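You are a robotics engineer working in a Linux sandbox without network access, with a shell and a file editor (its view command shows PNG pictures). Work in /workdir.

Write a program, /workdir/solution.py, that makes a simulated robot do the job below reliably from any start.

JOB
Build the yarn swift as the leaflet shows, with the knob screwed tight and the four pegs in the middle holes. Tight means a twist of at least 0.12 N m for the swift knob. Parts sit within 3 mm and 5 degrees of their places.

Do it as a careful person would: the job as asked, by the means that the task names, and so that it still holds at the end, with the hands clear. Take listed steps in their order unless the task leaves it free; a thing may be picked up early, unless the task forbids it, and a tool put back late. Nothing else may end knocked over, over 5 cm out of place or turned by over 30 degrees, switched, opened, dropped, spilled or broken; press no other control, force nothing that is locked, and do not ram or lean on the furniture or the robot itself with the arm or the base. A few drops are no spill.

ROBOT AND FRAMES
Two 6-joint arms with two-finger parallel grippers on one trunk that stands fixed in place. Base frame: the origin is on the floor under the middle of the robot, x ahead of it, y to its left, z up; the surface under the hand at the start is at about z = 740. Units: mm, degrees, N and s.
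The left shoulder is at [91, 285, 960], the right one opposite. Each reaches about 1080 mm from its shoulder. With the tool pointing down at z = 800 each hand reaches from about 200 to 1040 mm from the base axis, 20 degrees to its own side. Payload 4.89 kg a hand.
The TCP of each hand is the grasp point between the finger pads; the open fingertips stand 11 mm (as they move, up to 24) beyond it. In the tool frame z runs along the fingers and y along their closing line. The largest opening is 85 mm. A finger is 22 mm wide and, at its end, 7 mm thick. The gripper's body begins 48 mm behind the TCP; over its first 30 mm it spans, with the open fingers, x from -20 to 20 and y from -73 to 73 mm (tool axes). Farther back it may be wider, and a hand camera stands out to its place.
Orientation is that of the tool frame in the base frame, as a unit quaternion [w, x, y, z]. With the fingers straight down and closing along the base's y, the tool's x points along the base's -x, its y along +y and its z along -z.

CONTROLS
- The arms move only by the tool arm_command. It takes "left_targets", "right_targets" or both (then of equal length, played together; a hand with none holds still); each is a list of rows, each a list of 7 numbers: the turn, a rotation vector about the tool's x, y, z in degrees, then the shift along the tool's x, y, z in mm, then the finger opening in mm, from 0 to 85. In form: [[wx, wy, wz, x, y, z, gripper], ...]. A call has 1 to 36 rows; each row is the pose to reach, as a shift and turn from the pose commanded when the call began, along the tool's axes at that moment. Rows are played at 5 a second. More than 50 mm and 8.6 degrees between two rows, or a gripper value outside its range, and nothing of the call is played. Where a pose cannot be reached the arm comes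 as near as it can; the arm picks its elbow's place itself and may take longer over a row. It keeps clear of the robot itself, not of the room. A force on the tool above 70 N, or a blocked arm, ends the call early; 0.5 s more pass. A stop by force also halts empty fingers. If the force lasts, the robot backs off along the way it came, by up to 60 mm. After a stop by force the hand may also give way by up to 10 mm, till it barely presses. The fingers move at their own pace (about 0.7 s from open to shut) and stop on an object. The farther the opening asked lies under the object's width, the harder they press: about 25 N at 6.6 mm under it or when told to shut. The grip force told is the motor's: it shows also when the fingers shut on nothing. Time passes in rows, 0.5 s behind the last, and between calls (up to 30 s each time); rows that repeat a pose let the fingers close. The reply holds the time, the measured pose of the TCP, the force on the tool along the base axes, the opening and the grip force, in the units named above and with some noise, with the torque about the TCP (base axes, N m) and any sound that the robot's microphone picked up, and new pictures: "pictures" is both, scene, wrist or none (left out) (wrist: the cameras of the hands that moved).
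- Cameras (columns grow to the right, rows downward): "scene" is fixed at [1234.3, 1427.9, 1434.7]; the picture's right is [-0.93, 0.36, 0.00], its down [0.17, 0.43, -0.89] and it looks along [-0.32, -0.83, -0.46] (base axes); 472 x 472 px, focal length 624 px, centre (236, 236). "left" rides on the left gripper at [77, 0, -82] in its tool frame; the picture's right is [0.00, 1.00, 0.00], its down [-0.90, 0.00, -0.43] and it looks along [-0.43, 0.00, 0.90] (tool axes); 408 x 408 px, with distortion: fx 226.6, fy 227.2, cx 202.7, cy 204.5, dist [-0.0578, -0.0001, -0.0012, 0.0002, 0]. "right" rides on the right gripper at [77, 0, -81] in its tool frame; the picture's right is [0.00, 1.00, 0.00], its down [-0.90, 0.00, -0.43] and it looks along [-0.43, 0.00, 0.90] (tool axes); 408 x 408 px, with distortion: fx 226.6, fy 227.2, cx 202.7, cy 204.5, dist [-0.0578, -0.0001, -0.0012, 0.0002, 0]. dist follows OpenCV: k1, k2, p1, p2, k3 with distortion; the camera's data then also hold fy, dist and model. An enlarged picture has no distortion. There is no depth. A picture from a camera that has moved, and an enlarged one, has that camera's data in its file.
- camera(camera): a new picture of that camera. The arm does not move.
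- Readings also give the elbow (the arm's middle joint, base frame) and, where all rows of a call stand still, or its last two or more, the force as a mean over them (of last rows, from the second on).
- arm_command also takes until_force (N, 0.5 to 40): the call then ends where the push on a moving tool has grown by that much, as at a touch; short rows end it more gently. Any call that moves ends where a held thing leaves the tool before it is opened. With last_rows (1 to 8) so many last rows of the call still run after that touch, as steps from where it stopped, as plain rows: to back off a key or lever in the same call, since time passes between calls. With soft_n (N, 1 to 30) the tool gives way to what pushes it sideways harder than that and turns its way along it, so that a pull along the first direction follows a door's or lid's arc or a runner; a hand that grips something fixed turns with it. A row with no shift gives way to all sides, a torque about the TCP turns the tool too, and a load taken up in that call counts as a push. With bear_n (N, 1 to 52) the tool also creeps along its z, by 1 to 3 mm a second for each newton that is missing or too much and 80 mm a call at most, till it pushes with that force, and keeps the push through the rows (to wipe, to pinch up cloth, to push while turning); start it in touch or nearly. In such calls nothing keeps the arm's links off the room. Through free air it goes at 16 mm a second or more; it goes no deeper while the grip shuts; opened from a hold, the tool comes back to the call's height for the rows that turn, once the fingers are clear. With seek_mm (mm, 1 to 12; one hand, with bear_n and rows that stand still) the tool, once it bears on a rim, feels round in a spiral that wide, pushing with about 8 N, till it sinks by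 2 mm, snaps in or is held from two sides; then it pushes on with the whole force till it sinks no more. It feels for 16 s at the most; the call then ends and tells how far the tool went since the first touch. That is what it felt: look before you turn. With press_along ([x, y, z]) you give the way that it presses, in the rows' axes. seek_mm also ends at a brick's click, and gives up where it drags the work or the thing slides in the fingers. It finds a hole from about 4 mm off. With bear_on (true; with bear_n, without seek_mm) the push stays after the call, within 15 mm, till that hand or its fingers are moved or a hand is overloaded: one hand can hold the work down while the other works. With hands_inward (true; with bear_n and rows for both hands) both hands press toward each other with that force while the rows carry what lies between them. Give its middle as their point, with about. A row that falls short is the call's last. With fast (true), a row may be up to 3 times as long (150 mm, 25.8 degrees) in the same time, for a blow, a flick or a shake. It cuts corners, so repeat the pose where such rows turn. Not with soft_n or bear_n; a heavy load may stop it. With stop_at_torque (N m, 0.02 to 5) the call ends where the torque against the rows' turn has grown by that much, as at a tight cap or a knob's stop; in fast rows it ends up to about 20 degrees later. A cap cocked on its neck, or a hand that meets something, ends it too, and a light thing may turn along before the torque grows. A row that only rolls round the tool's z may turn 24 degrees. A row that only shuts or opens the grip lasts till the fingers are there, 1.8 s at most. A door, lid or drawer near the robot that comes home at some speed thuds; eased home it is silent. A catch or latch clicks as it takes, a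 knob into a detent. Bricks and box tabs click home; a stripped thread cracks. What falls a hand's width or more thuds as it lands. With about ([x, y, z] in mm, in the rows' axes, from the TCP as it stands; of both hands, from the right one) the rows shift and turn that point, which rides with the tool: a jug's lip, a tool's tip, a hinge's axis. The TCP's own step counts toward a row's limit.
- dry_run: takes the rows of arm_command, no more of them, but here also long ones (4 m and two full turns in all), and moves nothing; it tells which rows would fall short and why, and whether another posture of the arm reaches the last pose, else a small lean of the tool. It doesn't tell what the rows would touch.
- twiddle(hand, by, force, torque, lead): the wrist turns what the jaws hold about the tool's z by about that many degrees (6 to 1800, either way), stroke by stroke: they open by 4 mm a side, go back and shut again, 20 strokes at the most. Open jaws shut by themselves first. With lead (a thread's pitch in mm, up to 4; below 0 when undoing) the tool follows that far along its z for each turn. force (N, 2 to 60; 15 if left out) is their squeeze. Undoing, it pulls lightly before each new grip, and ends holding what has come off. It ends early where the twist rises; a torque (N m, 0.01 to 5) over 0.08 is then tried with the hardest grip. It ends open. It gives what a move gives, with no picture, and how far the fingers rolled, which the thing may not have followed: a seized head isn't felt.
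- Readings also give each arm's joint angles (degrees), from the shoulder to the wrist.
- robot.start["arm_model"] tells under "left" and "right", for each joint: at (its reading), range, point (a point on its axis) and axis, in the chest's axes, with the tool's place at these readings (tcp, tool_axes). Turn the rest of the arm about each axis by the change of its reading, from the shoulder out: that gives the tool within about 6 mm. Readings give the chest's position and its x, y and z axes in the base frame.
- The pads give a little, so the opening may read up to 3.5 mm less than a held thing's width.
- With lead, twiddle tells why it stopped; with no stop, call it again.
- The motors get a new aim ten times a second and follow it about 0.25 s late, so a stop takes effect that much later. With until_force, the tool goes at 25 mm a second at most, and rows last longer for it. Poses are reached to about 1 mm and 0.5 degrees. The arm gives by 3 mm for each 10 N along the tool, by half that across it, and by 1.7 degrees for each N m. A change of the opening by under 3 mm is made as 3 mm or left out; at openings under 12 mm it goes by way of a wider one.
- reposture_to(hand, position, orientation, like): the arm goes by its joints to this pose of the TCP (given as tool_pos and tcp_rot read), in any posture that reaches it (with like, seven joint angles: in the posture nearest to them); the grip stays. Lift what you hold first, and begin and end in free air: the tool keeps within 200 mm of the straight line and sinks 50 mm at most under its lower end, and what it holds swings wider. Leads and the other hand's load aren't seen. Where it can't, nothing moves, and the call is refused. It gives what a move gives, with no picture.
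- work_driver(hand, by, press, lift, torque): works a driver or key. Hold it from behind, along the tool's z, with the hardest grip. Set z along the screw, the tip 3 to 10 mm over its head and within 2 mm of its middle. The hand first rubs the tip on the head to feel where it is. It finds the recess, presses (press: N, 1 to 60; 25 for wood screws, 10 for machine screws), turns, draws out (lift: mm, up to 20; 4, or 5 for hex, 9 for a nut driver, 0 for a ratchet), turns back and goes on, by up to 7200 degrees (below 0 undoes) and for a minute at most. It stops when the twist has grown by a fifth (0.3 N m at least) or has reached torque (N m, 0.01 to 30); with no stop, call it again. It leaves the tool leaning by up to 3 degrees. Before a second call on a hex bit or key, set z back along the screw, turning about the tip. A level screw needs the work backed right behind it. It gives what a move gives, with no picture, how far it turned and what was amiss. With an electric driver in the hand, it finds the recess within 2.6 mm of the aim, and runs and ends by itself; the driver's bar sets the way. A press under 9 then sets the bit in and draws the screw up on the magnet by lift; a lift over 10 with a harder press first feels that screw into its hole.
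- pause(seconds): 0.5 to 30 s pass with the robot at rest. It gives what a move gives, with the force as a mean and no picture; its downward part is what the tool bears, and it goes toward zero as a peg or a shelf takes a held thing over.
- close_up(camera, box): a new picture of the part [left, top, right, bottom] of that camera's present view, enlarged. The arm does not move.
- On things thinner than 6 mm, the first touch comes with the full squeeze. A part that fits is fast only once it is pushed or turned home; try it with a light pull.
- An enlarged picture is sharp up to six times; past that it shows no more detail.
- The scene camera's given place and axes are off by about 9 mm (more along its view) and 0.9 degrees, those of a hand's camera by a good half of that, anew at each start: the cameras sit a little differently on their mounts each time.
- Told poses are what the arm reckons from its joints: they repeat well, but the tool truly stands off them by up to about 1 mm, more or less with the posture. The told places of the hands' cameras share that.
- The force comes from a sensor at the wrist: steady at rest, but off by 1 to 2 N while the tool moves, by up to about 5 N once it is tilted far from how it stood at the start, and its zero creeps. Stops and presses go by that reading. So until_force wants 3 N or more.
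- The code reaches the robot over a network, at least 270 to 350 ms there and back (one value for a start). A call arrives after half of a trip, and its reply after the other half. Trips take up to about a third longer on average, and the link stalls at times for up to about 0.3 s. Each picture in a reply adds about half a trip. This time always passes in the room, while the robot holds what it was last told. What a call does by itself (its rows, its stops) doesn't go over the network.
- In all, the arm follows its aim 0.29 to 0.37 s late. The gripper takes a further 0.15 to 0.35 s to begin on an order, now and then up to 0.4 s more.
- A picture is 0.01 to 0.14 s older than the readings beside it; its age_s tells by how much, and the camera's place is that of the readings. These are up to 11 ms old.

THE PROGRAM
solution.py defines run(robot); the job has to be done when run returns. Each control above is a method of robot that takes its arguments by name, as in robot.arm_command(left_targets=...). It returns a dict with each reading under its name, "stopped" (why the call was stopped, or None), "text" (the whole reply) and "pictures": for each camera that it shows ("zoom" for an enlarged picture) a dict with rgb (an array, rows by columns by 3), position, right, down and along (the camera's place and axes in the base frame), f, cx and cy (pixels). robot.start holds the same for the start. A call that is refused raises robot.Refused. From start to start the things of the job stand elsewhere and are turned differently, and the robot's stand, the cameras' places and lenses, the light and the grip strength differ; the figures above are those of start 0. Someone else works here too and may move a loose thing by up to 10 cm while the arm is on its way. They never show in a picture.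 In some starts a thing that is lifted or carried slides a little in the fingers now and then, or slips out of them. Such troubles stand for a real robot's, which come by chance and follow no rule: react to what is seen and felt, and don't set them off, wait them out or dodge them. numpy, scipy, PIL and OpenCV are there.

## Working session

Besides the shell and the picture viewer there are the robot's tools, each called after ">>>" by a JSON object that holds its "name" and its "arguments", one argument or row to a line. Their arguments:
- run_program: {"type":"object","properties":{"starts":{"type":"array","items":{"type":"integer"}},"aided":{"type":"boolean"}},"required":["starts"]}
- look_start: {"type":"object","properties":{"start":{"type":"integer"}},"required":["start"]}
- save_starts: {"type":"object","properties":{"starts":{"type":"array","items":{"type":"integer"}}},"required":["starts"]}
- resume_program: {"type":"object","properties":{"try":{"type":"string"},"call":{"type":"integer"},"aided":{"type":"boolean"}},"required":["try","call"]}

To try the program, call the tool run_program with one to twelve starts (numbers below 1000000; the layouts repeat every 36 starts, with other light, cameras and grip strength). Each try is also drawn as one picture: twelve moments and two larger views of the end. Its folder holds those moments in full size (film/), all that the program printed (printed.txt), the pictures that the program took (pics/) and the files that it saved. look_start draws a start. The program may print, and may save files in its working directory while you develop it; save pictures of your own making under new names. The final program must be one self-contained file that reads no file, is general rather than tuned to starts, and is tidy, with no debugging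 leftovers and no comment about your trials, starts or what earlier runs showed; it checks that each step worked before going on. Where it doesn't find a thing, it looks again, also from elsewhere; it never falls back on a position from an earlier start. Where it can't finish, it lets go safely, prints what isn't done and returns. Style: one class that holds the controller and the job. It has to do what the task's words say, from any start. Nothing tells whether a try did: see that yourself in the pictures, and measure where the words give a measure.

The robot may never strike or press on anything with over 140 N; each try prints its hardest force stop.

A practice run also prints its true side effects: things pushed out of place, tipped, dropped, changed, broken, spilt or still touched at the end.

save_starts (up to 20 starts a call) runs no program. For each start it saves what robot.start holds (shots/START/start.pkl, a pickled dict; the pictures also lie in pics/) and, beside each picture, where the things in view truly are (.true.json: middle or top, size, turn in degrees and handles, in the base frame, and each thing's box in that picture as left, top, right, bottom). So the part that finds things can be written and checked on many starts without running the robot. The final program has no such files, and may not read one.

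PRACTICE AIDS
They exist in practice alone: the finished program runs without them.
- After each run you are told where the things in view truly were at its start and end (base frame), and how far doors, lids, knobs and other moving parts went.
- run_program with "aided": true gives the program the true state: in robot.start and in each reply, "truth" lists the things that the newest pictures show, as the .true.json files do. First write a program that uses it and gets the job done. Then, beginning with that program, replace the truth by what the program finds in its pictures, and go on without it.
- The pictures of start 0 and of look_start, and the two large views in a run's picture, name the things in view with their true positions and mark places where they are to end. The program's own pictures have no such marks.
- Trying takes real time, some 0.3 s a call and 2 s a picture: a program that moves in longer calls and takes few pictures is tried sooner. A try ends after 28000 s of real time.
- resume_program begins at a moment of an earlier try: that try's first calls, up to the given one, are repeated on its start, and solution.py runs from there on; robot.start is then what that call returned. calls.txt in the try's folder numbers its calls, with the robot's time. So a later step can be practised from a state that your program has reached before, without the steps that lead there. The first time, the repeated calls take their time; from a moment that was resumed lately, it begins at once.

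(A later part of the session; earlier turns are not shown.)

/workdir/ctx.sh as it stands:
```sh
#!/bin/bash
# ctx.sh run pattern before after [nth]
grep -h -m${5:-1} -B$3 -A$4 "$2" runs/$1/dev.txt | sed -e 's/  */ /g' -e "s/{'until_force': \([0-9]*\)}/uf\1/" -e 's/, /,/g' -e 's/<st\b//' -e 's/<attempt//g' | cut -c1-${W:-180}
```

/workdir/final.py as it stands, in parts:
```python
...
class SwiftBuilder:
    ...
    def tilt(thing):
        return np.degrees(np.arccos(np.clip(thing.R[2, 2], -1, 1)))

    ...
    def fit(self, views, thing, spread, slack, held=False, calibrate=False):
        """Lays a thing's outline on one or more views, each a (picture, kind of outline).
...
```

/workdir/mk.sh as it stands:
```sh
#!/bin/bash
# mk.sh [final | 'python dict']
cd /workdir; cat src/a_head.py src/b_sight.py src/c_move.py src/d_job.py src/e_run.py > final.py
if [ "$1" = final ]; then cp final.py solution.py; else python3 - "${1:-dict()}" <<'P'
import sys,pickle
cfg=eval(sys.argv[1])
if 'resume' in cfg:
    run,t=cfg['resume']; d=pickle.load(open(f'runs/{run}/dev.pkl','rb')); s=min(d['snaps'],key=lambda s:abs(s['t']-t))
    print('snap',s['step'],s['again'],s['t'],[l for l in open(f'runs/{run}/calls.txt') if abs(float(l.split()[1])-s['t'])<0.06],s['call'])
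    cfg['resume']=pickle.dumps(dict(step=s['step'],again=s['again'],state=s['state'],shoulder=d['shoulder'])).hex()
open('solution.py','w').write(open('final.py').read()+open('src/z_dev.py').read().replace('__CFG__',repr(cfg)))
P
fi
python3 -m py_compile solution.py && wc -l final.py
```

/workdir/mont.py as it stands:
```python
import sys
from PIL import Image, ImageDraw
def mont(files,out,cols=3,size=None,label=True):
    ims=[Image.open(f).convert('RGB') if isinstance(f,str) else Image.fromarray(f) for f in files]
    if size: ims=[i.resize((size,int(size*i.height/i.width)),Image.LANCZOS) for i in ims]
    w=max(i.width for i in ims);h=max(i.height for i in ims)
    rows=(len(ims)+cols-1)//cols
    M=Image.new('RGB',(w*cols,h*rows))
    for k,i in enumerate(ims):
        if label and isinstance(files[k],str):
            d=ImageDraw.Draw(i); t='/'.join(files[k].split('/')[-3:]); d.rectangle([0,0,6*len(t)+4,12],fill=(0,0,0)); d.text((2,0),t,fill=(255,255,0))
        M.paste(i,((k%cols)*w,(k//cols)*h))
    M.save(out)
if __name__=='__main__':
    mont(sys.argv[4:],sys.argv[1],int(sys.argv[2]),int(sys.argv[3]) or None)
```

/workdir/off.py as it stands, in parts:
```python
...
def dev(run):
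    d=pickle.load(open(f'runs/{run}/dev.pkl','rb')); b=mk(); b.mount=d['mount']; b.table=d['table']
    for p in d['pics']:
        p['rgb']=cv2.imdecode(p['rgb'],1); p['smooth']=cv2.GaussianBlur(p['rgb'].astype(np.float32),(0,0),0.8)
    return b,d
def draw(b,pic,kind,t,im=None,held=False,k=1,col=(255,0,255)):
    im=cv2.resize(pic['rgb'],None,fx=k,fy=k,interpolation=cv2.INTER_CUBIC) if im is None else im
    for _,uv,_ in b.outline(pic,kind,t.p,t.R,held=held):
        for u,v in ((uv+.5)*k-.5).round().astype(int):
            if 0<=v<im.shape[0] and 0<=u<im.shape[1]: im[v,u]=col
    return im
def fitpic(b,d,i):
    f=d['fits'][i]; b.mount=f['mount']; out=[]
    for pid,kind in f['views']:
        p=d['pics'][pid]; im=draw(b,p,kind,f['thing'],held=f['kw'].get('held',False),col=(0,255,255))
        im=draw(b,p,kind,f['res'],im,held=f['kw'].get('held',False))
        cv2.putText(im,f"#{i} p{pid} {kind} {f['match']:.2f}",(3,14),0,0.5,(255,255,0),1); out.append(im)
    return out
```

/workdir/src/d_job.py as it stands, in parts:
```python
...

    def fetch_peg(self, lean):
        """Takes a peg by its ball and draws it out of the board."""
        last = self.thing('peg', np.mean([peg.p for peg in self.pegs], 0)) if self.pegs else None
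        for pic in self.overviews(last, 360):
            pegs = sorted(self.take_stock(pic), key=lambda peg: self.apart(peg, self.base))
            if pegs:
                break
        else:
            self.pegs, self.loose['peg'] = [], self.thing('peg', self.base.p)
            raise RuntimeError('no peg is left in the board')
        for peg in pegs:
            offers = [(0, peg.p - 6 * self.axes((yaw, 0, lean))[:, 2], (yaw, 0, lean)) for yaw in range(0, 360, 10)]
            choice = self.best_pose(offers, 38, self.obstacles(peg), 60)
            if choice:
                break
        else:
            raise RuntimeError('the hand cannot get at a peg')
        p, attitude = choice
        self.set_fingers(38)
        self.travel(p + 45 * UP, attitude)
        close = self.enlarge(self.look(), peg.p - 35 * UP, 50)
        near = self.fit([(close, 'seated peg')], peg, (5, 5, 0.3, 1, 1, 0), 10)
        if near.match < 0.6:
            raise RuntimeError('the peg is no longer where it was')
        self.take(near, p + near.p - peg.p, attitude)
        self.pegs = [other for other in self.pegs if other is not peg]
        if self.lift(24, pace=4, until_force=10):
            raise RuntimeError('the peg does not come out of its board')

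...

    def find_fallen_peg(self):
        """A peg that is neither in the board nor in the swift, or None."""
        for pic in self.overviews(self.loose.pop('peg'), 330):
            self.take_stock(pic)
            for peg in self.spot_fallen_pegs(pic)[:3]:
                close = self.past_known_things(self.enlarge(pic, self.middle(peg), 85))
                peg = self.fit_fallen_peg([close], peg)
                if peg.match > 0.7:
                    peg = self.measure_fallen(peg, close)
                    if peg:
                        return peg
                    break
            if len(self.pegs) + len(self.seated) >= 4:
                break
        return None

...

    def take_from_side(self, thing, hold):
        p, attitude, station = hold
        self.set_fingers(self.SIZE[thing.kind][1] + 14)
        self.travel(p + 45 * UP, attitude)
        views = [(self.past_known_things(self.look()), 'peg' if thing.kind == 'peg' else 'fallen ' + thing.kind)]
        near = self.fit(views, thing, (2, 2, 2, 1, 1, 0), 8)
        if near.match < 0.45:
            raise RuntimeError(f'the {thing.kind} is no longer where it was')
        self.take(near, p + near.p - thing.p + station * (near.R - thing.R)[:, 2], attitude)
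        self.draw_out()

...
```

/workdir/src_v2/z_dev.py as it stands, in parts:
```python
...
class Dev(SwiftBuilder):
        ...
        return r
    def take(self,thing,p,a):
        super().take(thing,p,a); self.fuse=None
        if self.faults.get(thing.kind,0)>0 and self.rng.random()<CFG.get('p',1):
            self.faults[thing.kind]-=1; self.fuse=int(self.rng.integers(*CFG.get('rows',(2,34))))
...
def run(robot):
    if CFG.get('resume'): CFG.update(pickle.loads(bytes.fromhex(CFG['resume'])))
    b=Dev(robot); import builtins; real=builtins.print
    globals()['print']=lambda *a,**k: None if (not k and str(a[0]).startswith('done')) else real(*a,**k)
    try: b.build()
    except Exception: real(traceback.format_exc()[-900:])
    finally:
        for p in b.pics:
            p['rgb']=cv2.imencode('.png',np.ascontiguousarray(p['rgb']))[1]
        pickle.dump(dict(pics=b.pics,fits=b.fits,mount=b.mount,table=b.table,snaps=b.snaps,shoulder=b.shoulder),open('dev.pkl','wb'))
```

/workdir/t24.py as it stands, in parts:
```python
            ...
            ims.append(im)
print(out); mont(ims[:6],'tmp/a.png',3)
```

```bash
cd /workdir; sed -i 's/def take(self,thing,p,a):/def take(self,thing,p,a,**k):/; s/super().take(thing,p,a);/super().take(thing,p,a,**k);/; s/traceback.format_exc()\[-900:\]/traceback.format_exc()[-400:]/' src/z_dev.py; W=170 ./ctx.sh 033_start45 'missed the bush' 10 12; ./mk.sh "dict(faults={'peg':2}, seed=0, p=1, rows=(2,34))"
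```

```text
 67.8 cmd travel<take_disc<fetch_disc [507.8,295.9,839.5] [-0. 0. 2.] g 56.4 F [0.2,0.4,0.3] 
 69.7 cmd travel<take_disc<fetch_disc [512.7,290.4,830.5] [-10. 0. 0.] g 56.4 F [-0.4,0.2,0.2] 
 69.7 fit#107 take_disc [(17,'bush')] m0.99 n1 [512.2 290.4 760.4] d [-0.3 -0.2 -0.3] [0. 0. 0.]
 69.7 fit#108 take_disc [(15,'bush'),(17,'bush')] m0.98 n2 [512.6 290.4 759.9] d [ 0.4 -0. -0.6] [0. 0. 0.]
 69.7 fit#109 take_disc [(17,'bush')] m0.99 n1 [512. 290.5 760.8] d [-0. -0.1 0. ] [0. 0. 0.]
 72.4 cmd settle<take<take [511.9,290.7,830.4] [-10. 0. 0.] g 56.4 F [-0.3,0.3,0.2] 
 75.6 cmd take<take<take_disc [512.1,290.9,787.7] [-10. -0. -0.] g 56.4 F [0.3,0.1,0.8] uf5 TOUCH 
 77.2 cmd take<take<take_disc [512.1,290.8,788.9] [-10. 0. 0.] g 56.4 F [0.1,0.1,0.2] 
 79.5 cmd set_fingers<take<take [512.1,290.8,788.9] [-10. 0. 0.] g 0.0 F [0.3,0.1,0.1] 
 81.9 cmd set_fingers<take<take [512.1,290.8,788.9] [-10. 0. 0.] g 56.4 F [0.5,0.1,0.0] 
 81.9 !!!!! RuntimeError('the fingers missed the bush')
 87.1 cmd draw_back<build<run [511.6,290.7,868.2] [-10. 0. 0.] g 56.4 F [0.2,0.0,0.0] uf10 
 88.7 cmd draw_back<build<run [511.8,290.8,870.2] [-10. 0. 0.] g 56.4 F [0.1,0.1,0.0] uf10 
 93.9 cmd travel<look_down<overviews [697.4,480.9,998.9] [130. 0. 22.] g 56.4 F [0.6,-0.6,-0.6] 
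 95.9 cmd travel<look_down<overviews [720.5,503.9,1013.9] [147. -0. 25.] g 56.4 F [1.0,-0.5,-0.9] 
 98.0 cmd set_fingers<look_down<overviews [720.5,503.8,1013.9] [147. -0. 25.] g 85.3 F [0.9,-0.7,-0.7] 
 98.0 site_cost 0.0 [813. 443. 741.]
 100.9 cmd travel<go_over_spindle<fit_disc [812.9,443.9,880.7] [150. 0. -0.] g 85.3 F [0.3,0.1,0.1] 
 102.9 cmd set_fingers<height_on_spindle<fit_disc [812.9,444.0,880.7] [150. 0. -0.] g 60.3 F [0.3,0.2,0.1] 
 102.9 fit#111 check_spindle [(19,'base')] m1.00 n1 [813.7 443.8 740.8] d [0.4 0.4 0. ] [0. 0. 0.]
 102.9 fit#112 check_spindle [(20,'spindle')] m0.99 n1 [813.8 443.9 740.8] d [0.1 0.1 0. ] [0. 0. 0.]
 102.9 fit#113 height_on_spindle [(21,'bush')] m0.09 n0 [813.8 443.9 789.4] d [-0. 0. 16.6] [0. 0. 0.]
 107.9 cmd travel<look_down<overviews [440.5,362.0,964.3] [136. 0. 25.] g 60.3 F [1.1,-0.7,-0.8] 
1827 final.py
```

>>> {"name": "run_program", "arguments": {
  "starts": [42,43,44,45,46,47]
}}

```text
start 42: the program ran to its end; ended at 185 s after 92 calls; force stops 0; side effects: swift arm1 is still touched; picture: runs/034_start42/film.png
truly, at the start (base frame, mm): swift base middle [899.0, 272.0, 780.0], turned -104.0 degrees; nylon bush middle [557.0, 155.0, 767.0], turned -131.0 degrees; swift arm middle [1074.0, 489.0, 758.0], turned -54.0 degrees; swift arm middle [1018.0, 449.0, 758.0], turned -54.0 degrees; brass collar middle [514.0, 106.0, 764.0], turned -131.0 degrees; swift peg middle [615.0, 115.0, 810.0], turned -131.0 degrees; swift peg middle [618.0, 50.0, 810.0], turned -131.0 degrees; swift peg middle [554.0, 45.0, 810.0], turned -131.0 degrees; swift peg middle [557.0, -19.0, 810.0], turned -131.0 degrees; swift knob middle [474.0, 61.0, 771.0], turned -131.0 degrees; swift peg board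 middle [558.0, 73.0, 750.0], turned -131.0 degrees
truly, at the end (base frame, mm): swift base middle [848.0, 359.0, 780.0], turned -106.0 degrees; nylon bush middle [849.0, 359.0, 779.0], turned -136.0 degrees; swift arm middle [1074.0, 489.0, 758.0], turned -54.0 degrees; swift arm middle [824.0, 343.0, 874.0], turned -55.0 degrees; brass collar middle [514.0, 106.0, 764.0], turned -131.0 degrees; swift peg middle [615.0, 115.0, 810.0], turned -131.0 degrees; swift peg middle [618.0, 50.0, 810.0], turned -131.0 degrees; swift peg middle [554.0, 45.0, 810.0], turned -131.0 degrees; swift peg middle [557.0, -19.0, 810.0], turned -131.0 degrees; swift knob middle [474.0, 61.0, 771.0], turned -131.0 degrees; swift arm board middle [1046.0, 469.0, 744.0], turned -144.0 degrees; swift peg board middle [558.0, 73.0, 750.0], turned -131.0 degrees; yarn swift leaflet middle [991.0, -7.0, 873.0], turned -133.0 degrees
finding the parts: the views of the base do not agree
lower arm on the spindle: the place for the upper arm is out of reach
 "solution.py", line 1898, in st
    try: step(again)
         ~~~~^^^^^^^
  File "solution.py", line 1443, in fit_arm
    self.line_up(self.arm_ways)
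    ~~~~~~~~~~~~^^^^^^^^^^^^^^^
  File "solution.py", line 1317, in line_up
    across = self.bearing(self.in_hand().R.T @ self.built['lower arm'].R[:, 0])
                                               ~~~~~~~~~~^^^^^^^^^^^^^
KeyError: 'lower arm'

start 43: the program ran to its end; ended at 788 s after 361 calls; force stops 0; side effects: none; picture: runs/034_start43/film.png
truly, at the start (base frame, mm): swift base middle [830.0, 288.0, 780.0], turned -133.0 degrees; nylon bush middle [653.0, 166.0, 767.0], turned -168.0 degrees; swift arm middle [1059.0, 493.0, 758.0], turned -54.0 degrees; swift arm middle [1004.0, 453.0, 758.0], turned -54.0 degrees; brass collar middle [589.0, 152.0, 764.0], turned -168.0 degrees; swift peg middle [675.0, 99.0, 810.0], turned -168.0 degrees; swift peg middle [639.0, 45.0, 810.0], turned -168.0 degrees; swift peg middle [585.0, 80.0, 810.0], turned -168.0 degrees; swift peg middle [549.0, 27.0, 810.0], turned -168.0 degrees; swift knob middle [530.0, 140.0, 771.0], turned -168.0 degrees; swift peg board middle [604.0, 99.0, 750.0], turned -168.0 degrees
truly, at the end (base frame, mm): swift base middle [830.0, 288.0, 780.0], turned -136.0 degrees; nylon bush middle [830.0, 288.0, 779.0], turned -176.0 degrees; swift arm middle [830.0, 288.0, 795.0], turned -57.0 degrees; swift arm middle [830.0, 288.0, 795.0], turned 33.0 degrees; brass collar middle [830.0, 288.0, 808.0], turned -165.0 degrees; swift peg middle [692.0, 118.0, 826.0], turned 174.0 degrees; swift peg middle [639.0, 45.0, 810.0], turned -168.0 degrees; swift peg middle [585.0, 80.0, 810.0], turned -168.0 degrees; swift peg middle [549.0, 27.0, 810.0], turned -168.0 degrees; swift knob middle [830.0, 288.0, 825.0], turned 107.0 degrees; swift peg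 board middle [604.0, 99.0, 750.0], turned -168.0 degrees
peg 1 in a middle hole: the peg has left the fingers
peg 1 in a middle hole: the peg is no longer where it was
peg 1 in a middle hole: the peg is no longer where it was
peg 1 in a middle hole: the peg is no longer where it was
peg 1 in a middle hole: the peg is no longer where it was
peg 1 in a middle hole: the peg is no longer where it was
peg 1 in a middle hole: the peg is no longer where it was
peg 1 in a middle hole: the peg is no longer where it was
not done: peg 1 in a middle hole; peg 2 in a middle hole; peg 3 in a middle hole; peg 4 in a middle hole

start 44: the program ran to its end; ended at 1765 s after 742 calls; force stops 0; side effects: swift peg0 on the floor; picture: runs/034_start44/film.png
truly, at the start (base frame, mm): swift base middle [821.0, 339.0, 780.0], turned -116.0 degrees; nylon bush middle [539.0, 280.0, 767.0], turned -146.0 degrees; swift arm middle [1055.0, 600.0, 758.0], turned -57.0 degrees; swift arm middle [998.0, 564.0, 758.0], turned -57.0 degrees; brass collar middle [485.0, 243.0, 764.0], turned -146.0 degrees; swift peg middle [584.0, 226.0, 810.0], turned -146.0 degrees; swift peg middle [571.0, 163.0, 810.0], turned -146.0 degrees; swift peg middle [508.0, 174.0, 810.0], turned -146.0 degrees; swift peg middle [495.0, 111.0, 810.0], turned -146.0 degrees; swift knob middle [435.0, 210.0, 771.0], turned -146.0 degrees; swift peg board middle [519.0, 200.0, 750.0], turned -146.0 degrees
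truly, at the end (base frame, mm): swift base middle [821.0, 338.0, 780.0], turned -127.0 degrees; swift arm middle [821.0, 338.0, 795.0], turned -67.0 degrees; swift arm middle [821.0, 338.0, 795.0], turned 23.0 degrees; brass collar middle [821.0, 338.0, 808.0], turned 163.0 degrees; swift peg middle [123.0, 831.0, 9.0], turned -105.0 degrees; swift peg middle [946.0, 391.0, 853.0], turned 173.0 degrees; swift peg middle [873.0, 214.0, 853.0], turned -137.0 degrees; swift peg middle [769.0, 463.0, 853.0], turned -146.0 degrees; swift knob middle [821.0, 338.0, 825.0], turned 98.0 degrees; swift peg board middle [519.0, 200.0, 750.0], turned -146.0 degrees
bush on the spindle: the bush has left the fingers
peg 1 in a middle hole: the peg has left the fingers
peg 1 in a middle hole: the peg has left the fingers
peg 4 in a middle hole: no peg is left in the board
peg 4 in a middle hole: no peg is left in the board
peg 4 in a middle hole: no peg is left in the board
peg 4 in a middle hole: no peg is left in the board
peg 4 in a middle hole: the hand cannot get at a peg
peg 4 in a middle hole: no peg is left in the board
peg 4 in a middle hole: the hand cannot get at a peg
peg 4 in a middle hole: no peg is left in the board
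not done: peg 4 in a middle hole

start 45: the program ran to its end; ended at 1881 s after 789 calls; force stops 0; side effects: none; picture: runs/034_start45/film.png
truly, at the start (base frame, mm): swift base middle [814.0, 444.0, 780.0], turned -143.0 degrees; nylon bush middle [513.0, 290.0, 767.0], turned -139.0 degrees; swift arm middle [1019.0, 611.0, 758.0], turned -59.0 degrees; swift arm middle [961.0, 575.0, 758.0], turned -59.0 degrees; brass collar middle [463.0, 248.0, 764.0], turned -139.0 degrees; swift peg middle [564.0, 242.0, 810.0], turned -139.0 degrees; swift peg middle [558.0, 178.0, 810.0], turned -139.0 degrees; swift peg middle [494.0, 182.0, 810.0], turned -139.0 degrees; swift peg middle [489.0, 118.0, 810.0], turned -139.0 degrees; swift knob middle [418.0, 209.0, 771.0], turned -139.0 degrees; swift peg board middle [502.0, 208.0, 750.0], turned -139.0 degrees
truly, at the end (base frame, mm): swift base middle [814.0, 444.0, 780.0], turned -154.0 degrees; nylon bush middle [813.0, 444.0, 779.0], turned -155.0 degrees; swift arm middle [814.0, 444.0, 795.0], turned -65.0 degrees; swift arm middle [814.0, 444.0, 795.0], turned 26.0 degrees; brass collar middle [814.0, 444.0, 808.0], turned -108.0 degrees; swift peg middle [790.0, 404.0, 837.0], turned -147.0 degrees; swift peg middle [935.0, 502.0, 853.0], turned -156.0 degrees; swift peg middle [871.0, 322.0, 853.0], turned -140.0 degrees; swift peg middle [756.0, 566.0, 854.0], turned -139.0 degrees; swift knob middle [814.0, 444.0, 825.0], turned 176.0 degrees; swift peg board middle [502.0, 208.0, 750.0], turned -139.0 degrees
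peg 1 in a middle hole: the peg has left the fingers
peg 1 in a middle hole: the peg has left the fingers
peg 4 in a middle hole: no peg is left in the board
peg 4 in a middle hole: no peg is left in the board
peg 4 in a middle hole: no peg is left in the board
peg 4 in a middle hole: no peg is left in the board
peg 4 in a middle hole: no peg is left in the board
peg 4 in a middle hole: no peg is left in the board
peg 4 in a middle hole: no peg is left in the board
peg 4 in a middle hole: no peg is left in the board
not done: peg 4 in a middle hole

start 46: the program ran to its end; ended at 954 s after 432 calls; force stops 0; side effects: none; picture: runs/034_start46/film.png
truly, at the start (base frame, mm): swift base middle [809.0, 308.0, 780.0], turned -120.0 degrees; nylon bush middle [552.0, 204.0, 767.0], turned -155.0 degrees; swift arm middle [1062.0, 546.0, 758.0], turned -64.0 degrees; swift arm middle [1001.0, 516.0, 758.0], turned -64.0 degrees; brass collar middle [492.0, 176.0, 764.0], turned -155.0 degrees; swift peg middle [588.0, 143.0, 810.0], turned -155.0 degrees; swift peg middle [565.0, 83.0, 810.0], turned -155.0 degrees; swift peg middle [504.0, 104.0, 810.0], turned -155.0 degrees; swift peg middle [482.0, 44.0, 810.0], turned -155.0 degrees; swift knob middle [438.0, 150.0, 771.0], turned -155.0 degrees; swift peg board middle [519.0, 128.0, 750.0], turned -155.0 degrees
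truly, at the end (base frame, mm): swift base middle [742.0, 258.0, 780.0], turned -119.0 degrees; swift arm middle [742.0, 258.0, 795.0], turned -70.0 degrees; swift arm middle [741.0, 258.0, 795.0], turned -160.0 degrees; brass collar middle [741.0, 258.0, 808.0], turned -115.0 degrees; swift peg middle [869.0, 304.0, 853.0], turned -149.0 degrees; swift peg middle [788.0, 131.0, 853.0], turned -141.0 degrees; swift peg middle [696.0, 385.0, 853.0], turned -150.0 degrees; swift peg middle [614.0, 213.0, 854.0], turned -155.0 degrees; swift knob middle [742.0, 258.0, 825.0], turned 101.0 degrees; swift peg board middle [519.0, 128.0, 750.0], turned -155.0 degrees
finding the parts: the views of the base do not agree
finding the parts: the views of the base do not agree
finding the parts: the views of the base do not agree
finding the parts: the views of the base do not agree
lower arm on the spindle: the upper arm has left the fingers
peg 2 in a middle hole: the peg has left the fingers
The swift is built.

start 47: the program ran to its end; ended at 885 s after 377 calls; force stops 0; side effects: none; picture: runs/034_start47/film.png
truly, at the start (base frame, mm): swift base middle [867.0, 250.0, 780.0], turned -139.0 degrees; nylon bush middle [588.0, 166.0, 767.0], turned -142.0 degrees; swift arm middle [1114.0, 498.0, 758.0], turned -51.0 degrees; swift arm middle [1061.0, 455.0, 758.0], turned -51.0 degrees; brass collar middle [536.0, 126.0, 764.0], turned -142.0 degrees; swift peg middle [636.0, 116.0, 810.0], turned -142.0 degrees; swift peg middle [628.0, 52.0, 810.0], turned -142.0 degrees; swift peg middle [564.0, 59.0, 810.0], turned -142.0 degrees; swift peg middle [555.0, -5.0, 810.0], turned -142.0 degrees; swift knob middle [488.0, 89.0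, 771.0], turned -142.0 degrees; swift peg board middle [573.0, 85.0, 750.0], turned -142.0 degrees
truly, at the end (base frame, mm): swift base middle [866.0, 250.0, 780.0], turned -141.0 degrees; nylon bush middle [866.0, 250.0, 779.0], turned -138.0 degrees; swift arm middle [867.0, 250.0, 795.0], turned -51.0 degrees; swift arm middle [867.0, 250.0, 795.0], turned 39.0 degrees; brass collar middle [866.0, 250.0, 808.0], turned 176.0 degrees; swift peg middle [951.0, 145.0, 853.0], turned 143.0 degrees; swift peg middle [972.0, 335.0, 854.0], turned -89.0 degrees; swift peg middle [762.0, 165.0, 854.0], turned -141.0 degrees; swift peg middle [782.0, 355.0, 853.0], turned -141.0 degrees; swift knob middle [866.0, 250.0, 825.0], turned 120.0 degrees; swift peg board middle [573.0, 85.0, 750.0], turned -142.0 degrees
peg 1 in a middle hole: the peg has left the fingers
peg 2 in a middle hole: the peg has left the fingers
The swift is built.
```

```bash
cd /workdir; grep -v " cmd " runs/034_start46/dev.txt | sed -e 's/  */ /g' | head -48 | cut -c1-150; echo; W=170 ./ctx.sh 034_start42 'is out of reach' 14 3
```

```text
 0.0 ===== finding the parts
 41.2 fit#42 sight_in [(3, 'base'), (5, 'base')] m0.06 n0 [768.9 277. 732.1] d [-36.2 -32.2 -7.9] [0. 0. 0.]
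 41.2 fit#43 sight_in [(3, 'base'), (5, 'base')] m0.03 n0 [769.2 275.6 733. ] d [-36. -33.6 -7. ] [0. 0. 0.]
 41.2 fit#44 sight_in [(3, 'base'), (5, 'base')] m0.07 n0 [766.9 276.2 734.4] d [-38.2 -33. -5.6] [0. 0. 0.]
 41.2 fit#45 sight_in [(3, 'base'), (5, 'base')] m0.06 n0 [774.5 285.7 734.5] d [-30.7 -23.5 -5.5] [0. 0. 0.]
 41.2 fit#46 sight_in [(3, 'base'), (5, 'base')] m0.06 n0 [775.5 285.7 731.9] d [-29.6 -23.4 -8.1] [0. 0. 0.]
 41.2 fit#47 sight_in [(3, 'base'), (4, 'spindle')] m0.00 n0 [767.2 275.8 733.1] d [ 0.3 -0.4 -1.3] [0. 0. 0.]
 41.2 !!!!! RuntimeError('the views of the base do not agree')
 83.2 fit#92 sight_in [(16, 'base'), (18, 'base')] m0.94 n5 [740.1 258.5 741.3] d [ 3.4 -0.5 1.3] [0. 0. 0.]
 83.2 fit#93 sight_in [(16, 'base'), (18, 'base')] m0.95 n5 [740.1 258.5 741.3] d [ 3.4 -0.6 1.3] [0. 0. 0.]
 83.2 fit#94 sight_in [(16, 'base'), (18, 'base')] m0.95 n5 [740.1 258.5 741.3] d [ 3.4 -0.5 1.3] [0. 0. 0.]
 83.2 fit#95 sight_in [(16, 'base'), (18, 'base')] m0.32 n1 [742.1 257.6 746.8] d [ 5.3 -1.4 6.8] [0. 0. 0.]
 83.2 fit#96 sight_in [(16, 'base'), (18, 'base')] m0.25 n0 [743.2 260.1 753.4] d [ 6.5 1.1 13.4] [0. 0. 0.]
 83.2 fit#97 sight_in [(16, 'base'), (17, 'spindle')] m0.24 n9 [740.4 258.6 741.3] d [ 0.3 0.2 -0. ] [0. 0. 0.]
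 83.2 !!!!! RuntimeError('the views of the base do not agree')
 125.1 fit#141 sight_in [(29, 'base'), (31, 'base')] m0.95 n5 [740. 258.5 741.9] d [ 3.4 -0.4 1.9] [0. 0. 0.]
 125.1 fit#142 sight_in [(29, 'base'), (31, 'base')] m0.95 n5 [740. 258.5 741.8] d [ 3.4 -0.4 1.8] [0. 0. 0.]
 125.1 fit#143 sight_in [(29, 'base'), (31, 'base')] m0.95 n5 [740.1 258.5 741.8] d [ 3.4 -0.4 1.8] [0. 0. 0.]
 125.1 fit#144 sight_in [(29, 'base'), (31, 'base')] m0.28 n1 [742.4 259.1 746.5] d [5.7 0.2 6.5] [0. 0. 0.]
 125.1 fit#145 sight_in [(29, 'base'), (31, 'base')] m0.22 n1 [740.4 259.8 748. ] d [3.7 0.9 8. ] [0. 0. 0.]
 125.1 fit#146 sight_in [(29, 'base'), (30, 'spindle')] m0.31 n9 [740.4 258.6 741.5] d [ 0.4 0.1 -0.3] [0. 0. 0.]
 125.1 !!!!! RuntimeError('the views of the base do not agree')
 167.1 fit#191 sight_in [(42, 'base'), (44, 'base')] m0.95 n5 [740.3 258.4 741.2] d [ 3.6 -0.8 1.2] [0. 0. 0.]
 167.1 fit#192 sight_in [(42, 'base'), (44, 'base')] m0.95 n5 [740.3 258.4 741.1] d [ 3.7 -0.8 1.1] [0. 0. 0.]
 167.1 fit#193 sight_in [(42, 'base'), (44, 'base')] m0.95 n5 [740.3 258.4 741. ] d [ 3.7 -0.8 1. ] [0. 0. 0.]
 167.1 fit#194 sight_in [(42, 'base'), (44, 'base')] m0.36 n0 [742.6 260.5 748.4] d [5.9 1.3 8.4] [0. 0. 0.]
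 167.1 fit#195 sight_in [(42, 'base'), (44, 'base')] m0.33 n0 [740.9 257.8 745.4] d [ 4.2 -1.3 5.4] [0. 0. 0.]
 167.1 fit#196 sight_in [(42, 'base'), (43, 'spindle')] m0.53 n9 [740.6 258.4 741. ] d [ 0.3 0. -0.1] [0. 0. 0.]
 167.1 !!!!! RuntimeError('the views of the base do not agree')
 208.7 fit#241 sight_in [(55, 'base'), (57, 'base')] m0.95 n5 [740.1 258.5 741.4] d [ 3.4 -0.4 1.4] [0. 0. 0.]
 208.7 fit#242 sight_in [(55, 'base'), (57, 'base')] m0.95 n5 [740.1 258.5 741.4] d [ 3.4 -0.4 1.4] [0. 0. 0.]
 208.7 fit#243 sight_in [(55, 'base'), (57, 'base')] m0.95 n5 [740.1 258.5 741.3] d [ 3.4 -0.4 1.3] [0. 0. 0.]
 208.7 fit#244 sight_in [(55, 'base'), (57, 'base')] m0.27 n1 [741.7 258.2 745.7] d [ 5. -0.7 5.7] [0. 0. 0.]
 208.7 fit#245 sight_in [(55, 'base'), (57, 'base')] m0.29 n0 [740.2 258.8 750. ] d [ 3.5 -0.1 10. ] [0. 0. 0.]
 208.7 fit#246 sight_in [(55, 'base'), (56, 'spindle')] m0.93 n10 [740.5 258.5 740.7] d [ 0.4 0.1 -0.7] [0. 0. 0.]
 221.9 ===== bush on the spindle
 221.9 site_cost 0.0 [741. 259. 741.]
 225.0 fit#309 find_disc [(67, 'bush')] m0.98 n1 [550. 204.6 761. ] d [ 0.8 -1.1 -4.5] [0. 0. 0.]
 232.6 fit#310 take_disc [(69, 'bush')] m0.99 n1 [550.8 203.5 760.6] d [ 0.7 -1. -0.1] [0. 0. 0.]
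 232.6 fit#311 take_disc [(67, 'bush'), (69, 'bush')] m0.78 n2 [550.6 204.3 759.2] d [-0.2 0.8 -1.3] [0. 0. 0.]
 232.6 fit#312 take_disc [(69, 'bush')] m0.99 n1 [550.8 203.5 760.7] d [ 0.2 -0. 0. ] [0. 0. 0.]
 247.0 fit#313 check_load [(71, 'bush')] m0.80 n1 [740.9 283. 847.5] d [ 0.3 -0.2 -0. ] [0. 0. 0.]
 247.0 fit#314 check_spindle [(70, 'base')] m1.00 n1 [740.5 258.7 740.7] d [-0. 0.1 0. ] [0. 0. 0.]
 247.0 fit#315 check_spindle [(72, 'spindle')] m1.00 n1 [740.8 258.5 740.7] d [ 0.3 -0.1 0. ] [0. 0. 0.]
 266.1 fit#316 check_spindle [(73, 'base')] m1.00 n1 [740.3 258.7 740.7] d [-0.7 0.8 0. ] [0. 0. 0.]
 266.1 fit#317 check_spindle [(74, 'spindle')] m0.91 n1 [740.5 258.5 740.7] d [ 0.2 -0.2 0. ] [0. 0. 0.]
 266.1 fit#318 height_on_spindle [(75, 'bush')] m0.77 n1 [740.6 258.4 772.4] d [ 0.1 -0.1 -0.3] [0. 0. 0.]
 266.1 ===== lower arm on the spindle

 146.3 fit#190 height_on_spindle [(36,'bush')] m0.70 n1 [849.2 359.3 771. ] d [ 0.5 -0.3 -0.6] [0. 0. 0.]
 146.3 ===== lower arm on the spindle
 146.3 site_cost 0.0 [849. 360. 740.]
 151.5 cmd travel<look_down<overviews [929.8,514.9,1012.6] [145. 0. 25.] g 60.0 F [0.1,-1.7,0.1] 
 153.7 cmd set_fingers<look_down<overviews [929.8,514.7,1012.6] [145. 0. 25.] g 84.8 F [0.2,-1.7,0.0] 
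 158.0 cmd travel<look_down<free_place [838.5,476.8,1052.7] [143. 0. 25.] g 84.8 F [0.1,-1.2,-0.4] 
 161.5 cmd set_fingers<take_arm<shift_arm [838.6,476.8,1052.7] [143. 0. 25.] g 46.0 F [0.1,-1.0,-0.4] 
 164.5 cmd travel<take_arm<shift_arm [993.1,486.1,819.9] [126. 0. 30.] g 46.0 F [0.1,-1.4,0.3] 
 164.5 fit#195 take_arm [(41,'upper arm')] m1.00 n4 [1019. 449.7 747.6] d [ 0.4 -0.7 -1. ] [0. 0. 0.]
 166.7 cmd settle<take<take [993.1,486.1,820.1] [126. 0. 30.] g 46.0 F [0.2,-1.7,0.3] 
 168.4 cmd settle<take<take [992.9,484.9,820.2] [126. 0. 30.] g 46.0 F [0.4,-1.8,0.2] 
 171.8 cmd take<take<take_arm [993.3,485.7,775.1] [126. 0. 30.] g 46.0 F [0.3,-2.0,-0.2] uf5 
 174.0 cmd set_fingers<take<take [993.3,485.8,775.5] [126. -0. 30.] g 32.0 F [0.1,-1.2,-0.1] 
 175.8 cmd shift_arm<fetch_arm<fit_arm [992.9,485.6,805.3] [126. -0. 30.] g 32.0 F [-0.1,-1.5,-1.8] load [1019. 449.9 778.4] 
 175.8 !!!!! RuntimeError('the place for the upper arm is out of reach')
 180.9 cmd draw_back<build<run [993.8,485.8,869.7] [126. -0. 30.] g 32.0 F [0.3,-1.5,-1.6] uf10 load [1019.9 450.1 842.8] 
 180.9 site_cost 0.0 [849. 360. 740.]
 184.0 cmd travel<line_up<fit_arm [798.5,378.8,891.4] [125. 0. 29.] g 32.0 F [0.6,-1.9,-1.1] load [823.8 342.7 864.2] 
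```

```bash
cd /workdir; export OMP_NUM_THREADS=1 OPENBLAS_NUM_THREADS=1; grep -v " cmd " runs/034_start43/dev.txt | sed -e 's/  */ /g' | grep -A14 FAULT | cut -c1-160; grep "take_from_side \[" runs/034_start43/dev.txt | sed -e 's/  */ /g' | cut -c1-160; grep FAULT runs/034_start4[45]/dev.txt; cat > t25.py <<'E'
from off import *
b,d=dev('034_start46')
ims=[]
f=d['fits'][146]; b.mount=d['mount']
for pid,kind in f['views']:
    if kind=='spindle':
        r=b.fit([(d['pics'][pid],kind)],f['res'],np.zeros(6),0)
        im=draw(b,d['pics'][pid],kind,f['res']); cv2.putText(im,'%.2f'%r.match,(3,14),0,0.5,(255,255,0),1); ims.append(im)
b,d=dev('034_start43')
fs=[i for i,f in enumerate(d['fits']) if f['who']=='take_from_side']
ims+=fitpic(b,d,fs[0])
i=[i for i,f in enumerate(d['fits'][:fs[0]]) if len(f['views'])==2 and f['match']>0.6][-1]
ims+=fitpic(b,d,i)
mont(ims,'tmp/a.png',4)
E
python3 t25.py
```

```text
 509.8 FAULT drop peg [ 686. 111. 1034.]
 514.3 pause [686.5, 110.1, 1040.4] 0.0 None []
 514.3 !!!!! RuntimeError('the peg has left the fingers')
 524.3 fit#252 peg_stands [(66, 'seated peg')] m0.28 n0 [754.3 396.9 907.6] d [-3.3 -4.1 -0.8] [-2. 1. 0.]
 524.3 fit#253 peg_stands [(67, 'seated peg')] m0.27 n0 [895.2 171.8 906.9] d [-8.2 -1.9 -1.5] [1.3 1.2 0. ]
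 524.3 fit#254 peg_stands [(68, 'seated peg')] m0.26 n0 [715. 214.6 910.5] d [-1.9 0.1 2. ] [0.2 0.6 0. ]
 524.3 fit#255 peg_stands [(69, 'seated peg')] m0.16 n0 [942.2 368.4 909.2] d [-1.9 8.1 0.8] [2.4 0.6 0. ]
 536.2 fit#256 peg_stands [(71, 'seated peg')] m0.20 n0 [749.3 399.9 908.6] d [-8.3 -1.1 0.2] [-0. 3. 0.]
 536.2 fit#257 peg_stands [(72, 'seated peg')] m0.26 n0 [900.5 163.8 909.9] d [ -2.9 -10. 1.5] [-3.3 -0.7 0. ]
 536.2 fit#258 peg_stands [(73, 'seated peg')] m0.40 n0 [715.8 212.1 907.2] d [-1.1 -2.5 -1.3] [-0.1 0.4 0. ]
 536.2 fit#259 peg_stands [(74, 'seated peg')] m0.27 n0 [945.6 351.3 904.9] d [ 1.5 -8.9 -3.5] [-0.7 1.3 0. ]
 547.9 fit#268 fit_fallen_peg [(75, 'peg')] m0.42 n0 [731.4 245. 797.3] d [-2.6 -7.2 1.6] [3.8 0.6 0. ]
 547.9 fit#269 fit_fallen_peg [(75, 'peg')] m0.56 n1 [808.1 312.9 748.1] d [-1. -2.6 -0.5] [6.1 0.4 0. ]
 547.9 fit#270 fit_fallen_peg [(75, 'peg')] m0.40 n0 [838.6 321.9 798.1] d [-0.1 1.1 -1.5] [ 1. 0.9 -0. ]
 547.9 fit#271 fit_fallen_peg [(75, 'peg')] m0.36 n0 [750.4 271.6 748.4] d [ 0.8 -0.5 2.5] [-0.8 -0.6 -0. ]
runs/034_start44/dev.txt: 633.3 FAULT drop peg [948. 402. 952.]
runs/034_start44/dev.txt: 712.6 FAULT drop peg [611. 541. 962.]
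runs/034_start45/dev.txt: 610.6 FAULT drop peg [788. 405. 986.]
runs/034_start45/dev.txt: 759.2 FAULT drop peg [ 671.  278. 1013.]Traceback (most recent call last):
  File "/workdir/t25.py", line 11, in <module>
    ims+=fitpic(b,d,fs[0])
                    ~~^^^
IndexError: list index out of range
```

View /workdir/tmp/a.png

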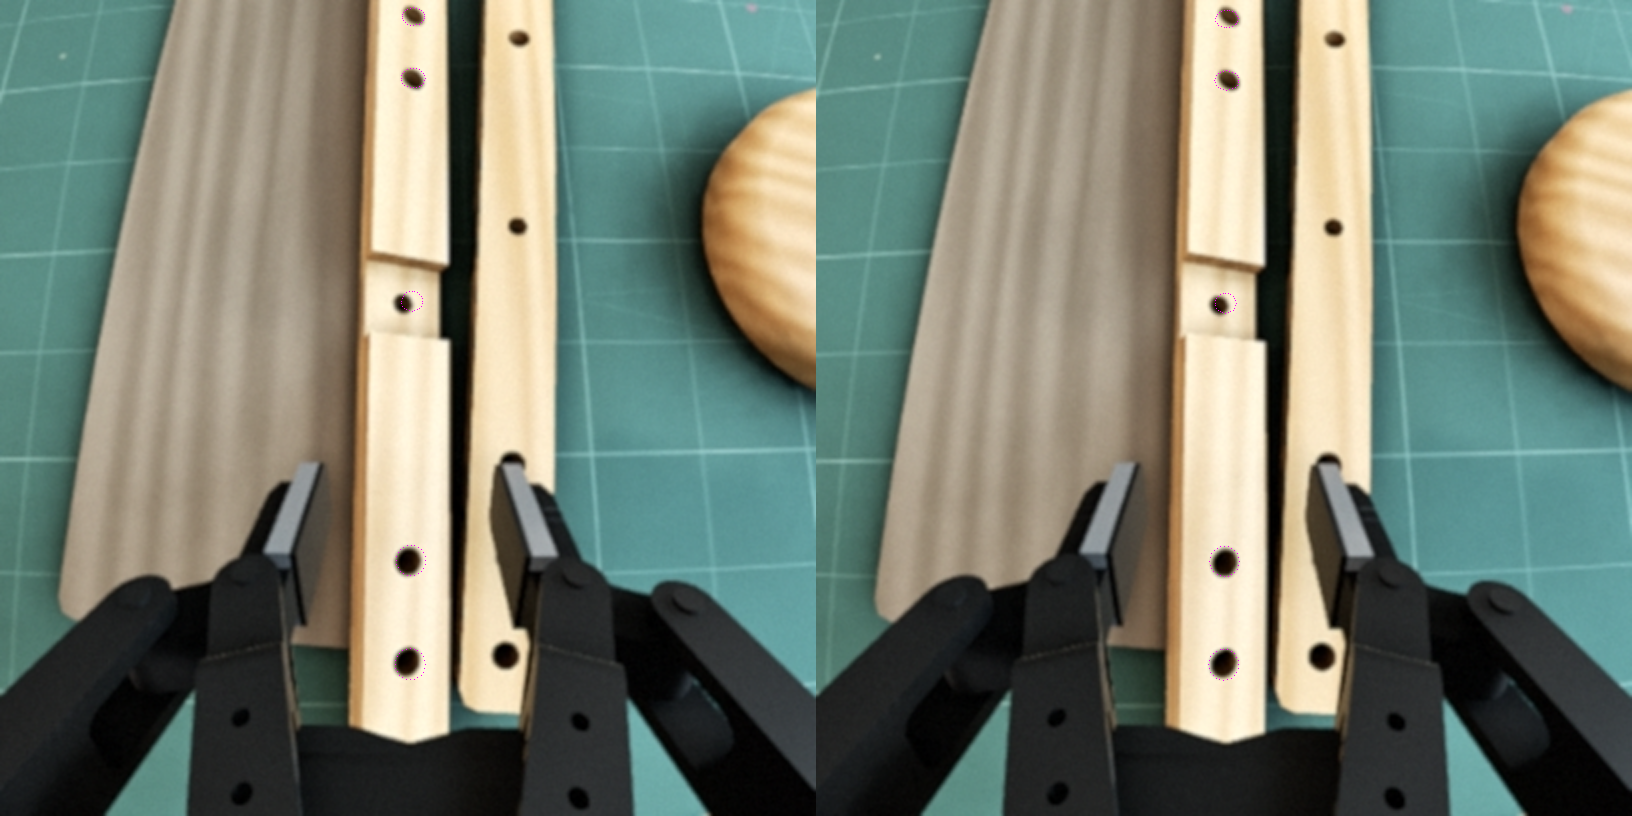

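```bash
cd /workdir; export OMP_NUM_THREADS=1 OPENBLAS_NUM_THREADS=1; cat > t25.py <<'E'
from off import *
b,d=dev('034_start46')
ims=[]
f=d['fits'][146]; b.mount=d['mount']
for pid,kind in f['views']:
    if kind=='spindle':
        r=b.fit([(d['pics'][pid],kind)],f['res'],np.zeros(6),0)
        im=draw(b,d['pics'][pid],kind,f['res']); cv2.putText(im,'%.2f'%r.match,(3,14),0,0.5,(255,255,0),1); ims.append(im)
b,d=dev('034_start43')
fs=[i for i,f in enumerate(d['fits']) if f['who']=='fetch_peg']
for i in fs[1:4]:
    f=d['fits'][i]; close=d['pics'][f['views'][0][0]]
    r=b.fit([(close,'seated peg')],f['thing'],(8,8,12,2,2,0),15)
    print(f['thing'].p.round(1),round(f['match'],2),r.p.round(1),round(r.match,2),round(b.tilt(r),1))
ims+=fitpic(b,d,fs[1])
ims.append(d['pics'][f['views'][0][0]-1]['rgb'])
b,d=dev('034_start45')
p=[p for p in d['pics'] if 'find_fallen_peg' in p['who'] or 'overviews' in p['who']]
p=[q for q in p if q['t']>612][:12]; print([(q['id'],q['t'],q['who'][:30]) for q in p])
ims.append(p[0]['rgb'])
mont([cv2.resize(i,(408,408)) for i in ims],'tmp/a.png',4)
E
python3 t25.py
```

```text
[698.7 116.  864.7] 0.47 [691.5 118.2 879.1] 0.87 0.8
[698.7 115.8 864.7] 0.42 [691.5 117.9 879.4] 0.87 0.8
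[698.9 115.9 864.7] 0.46 [691.5 117.8 879.2] 0.87 1.6
[(76, 623.5, 'look_down<overviews<find_swift'), (77, 623.5, 'look_down<overviews<fit_peg'), (82, 636.5, 'look_down<overviews<fit_peg'), (87, 648.7, 'look_down<overviews<find_falle'), (88, 659.4, 'look_down<overviews<find_falle'), (89, 670.2, 'look_down<overviews<find_falle'), (90, 670.2, 'find_fallen_peg<fetch_fallen_p'), (91, 675.4, 'look_down<overviews<find_falle'), (92, 679.5, 'look_down<overviews<find_falle'), (93, 684.1, 'look_down<overviews<find_falle'), (94, 690.9, 'look_down<overviews<find_falle'), (95, 695.2, 'look_down<overviews<find_falle')]
```

View /workdir/tmp/a.png

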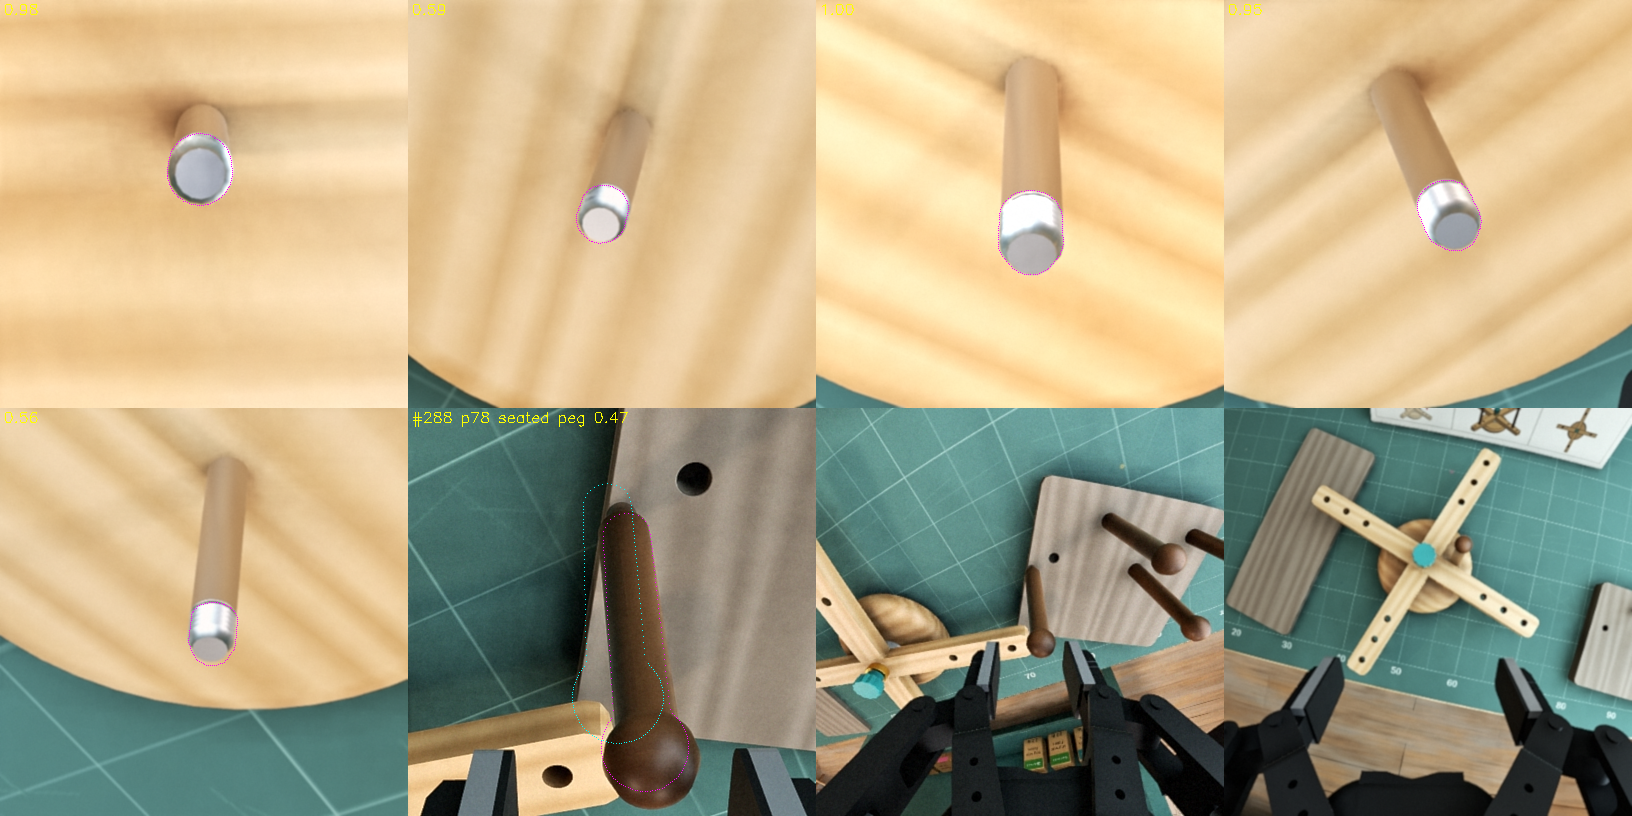

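```bash
cd /workdir; export OMP_NUM_THREADS=1 OPENBLAS_NUM_THREADS=1; python3 - <<'E'
import glob,re
rows=[]
for f in sorted(glob.glob('runs/0[23]*/dev.txt')):
    L=[re.search(r'm(\d\.\d\d) n(\d+)',l).groups() for l in open(f) if ' sight_in [' in l]
    if len(L)%6: continue
    for i in range(0,len(L),6):
        rows.append((max(float(m) for m,n in L[i:i+5]),float(L[i+5][0]),int(L[i+5][1]),f[5:-8]))
print(len(rows))
for r in sorted(rows,key=lambda r:min(r[0],r[1]))[:28]: print(r)
E
```

```text
61
(0.09, 0.0, 0, '026_start12')
(0.18, 0.0, 0, '027_start0')
(0.13, 0.0, 0, '027_start3')
(0.15, 0.0, 0, '029_start14')
(0.16, 0.0, 0, '032_start37')
(0.08, 0.0, 0, '034_start42')
(0.07, 0.0, 0, '034_start46')
(0.95, 0.24, 9, '034_start46')
(0.95, 0.31, 9, '034_start46')
(0.95, 0.49, 9, '022_start8')
(0.95, 0.53, 9, '034_start46')
(0.82, 0.6, 10, '027_start2')
(0.95, 0.63, 10, '026_start19')
(0.95, 0.63, 10, '027_start1')
(0.95, 0.64, 10, '033_start46')
(0.95, 0.67, 10, '029_start14')
(0.95, 0.68, 10, '032_start39')
(0.95, 0.71, 10, '022_start15')
(0.97, 0.71, 10, '033_start45')
(0.92, 0.73, 10, '029_start7')
(0.97, 0.75, 10, '034_start45')
(0.96, 0.76, 10, '032_start15')
(0.95, 0.76, 10, '032_start36')
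(0.95, 0.77, 10, '022_start14')
(0.95, 0.77, 10, '029_start6')
(0.93, 0.78, 10, '027_start0')
(0.95, 0.78, 10, '027_start4')
(0.95, 0.83, 10, '022_start6')
```

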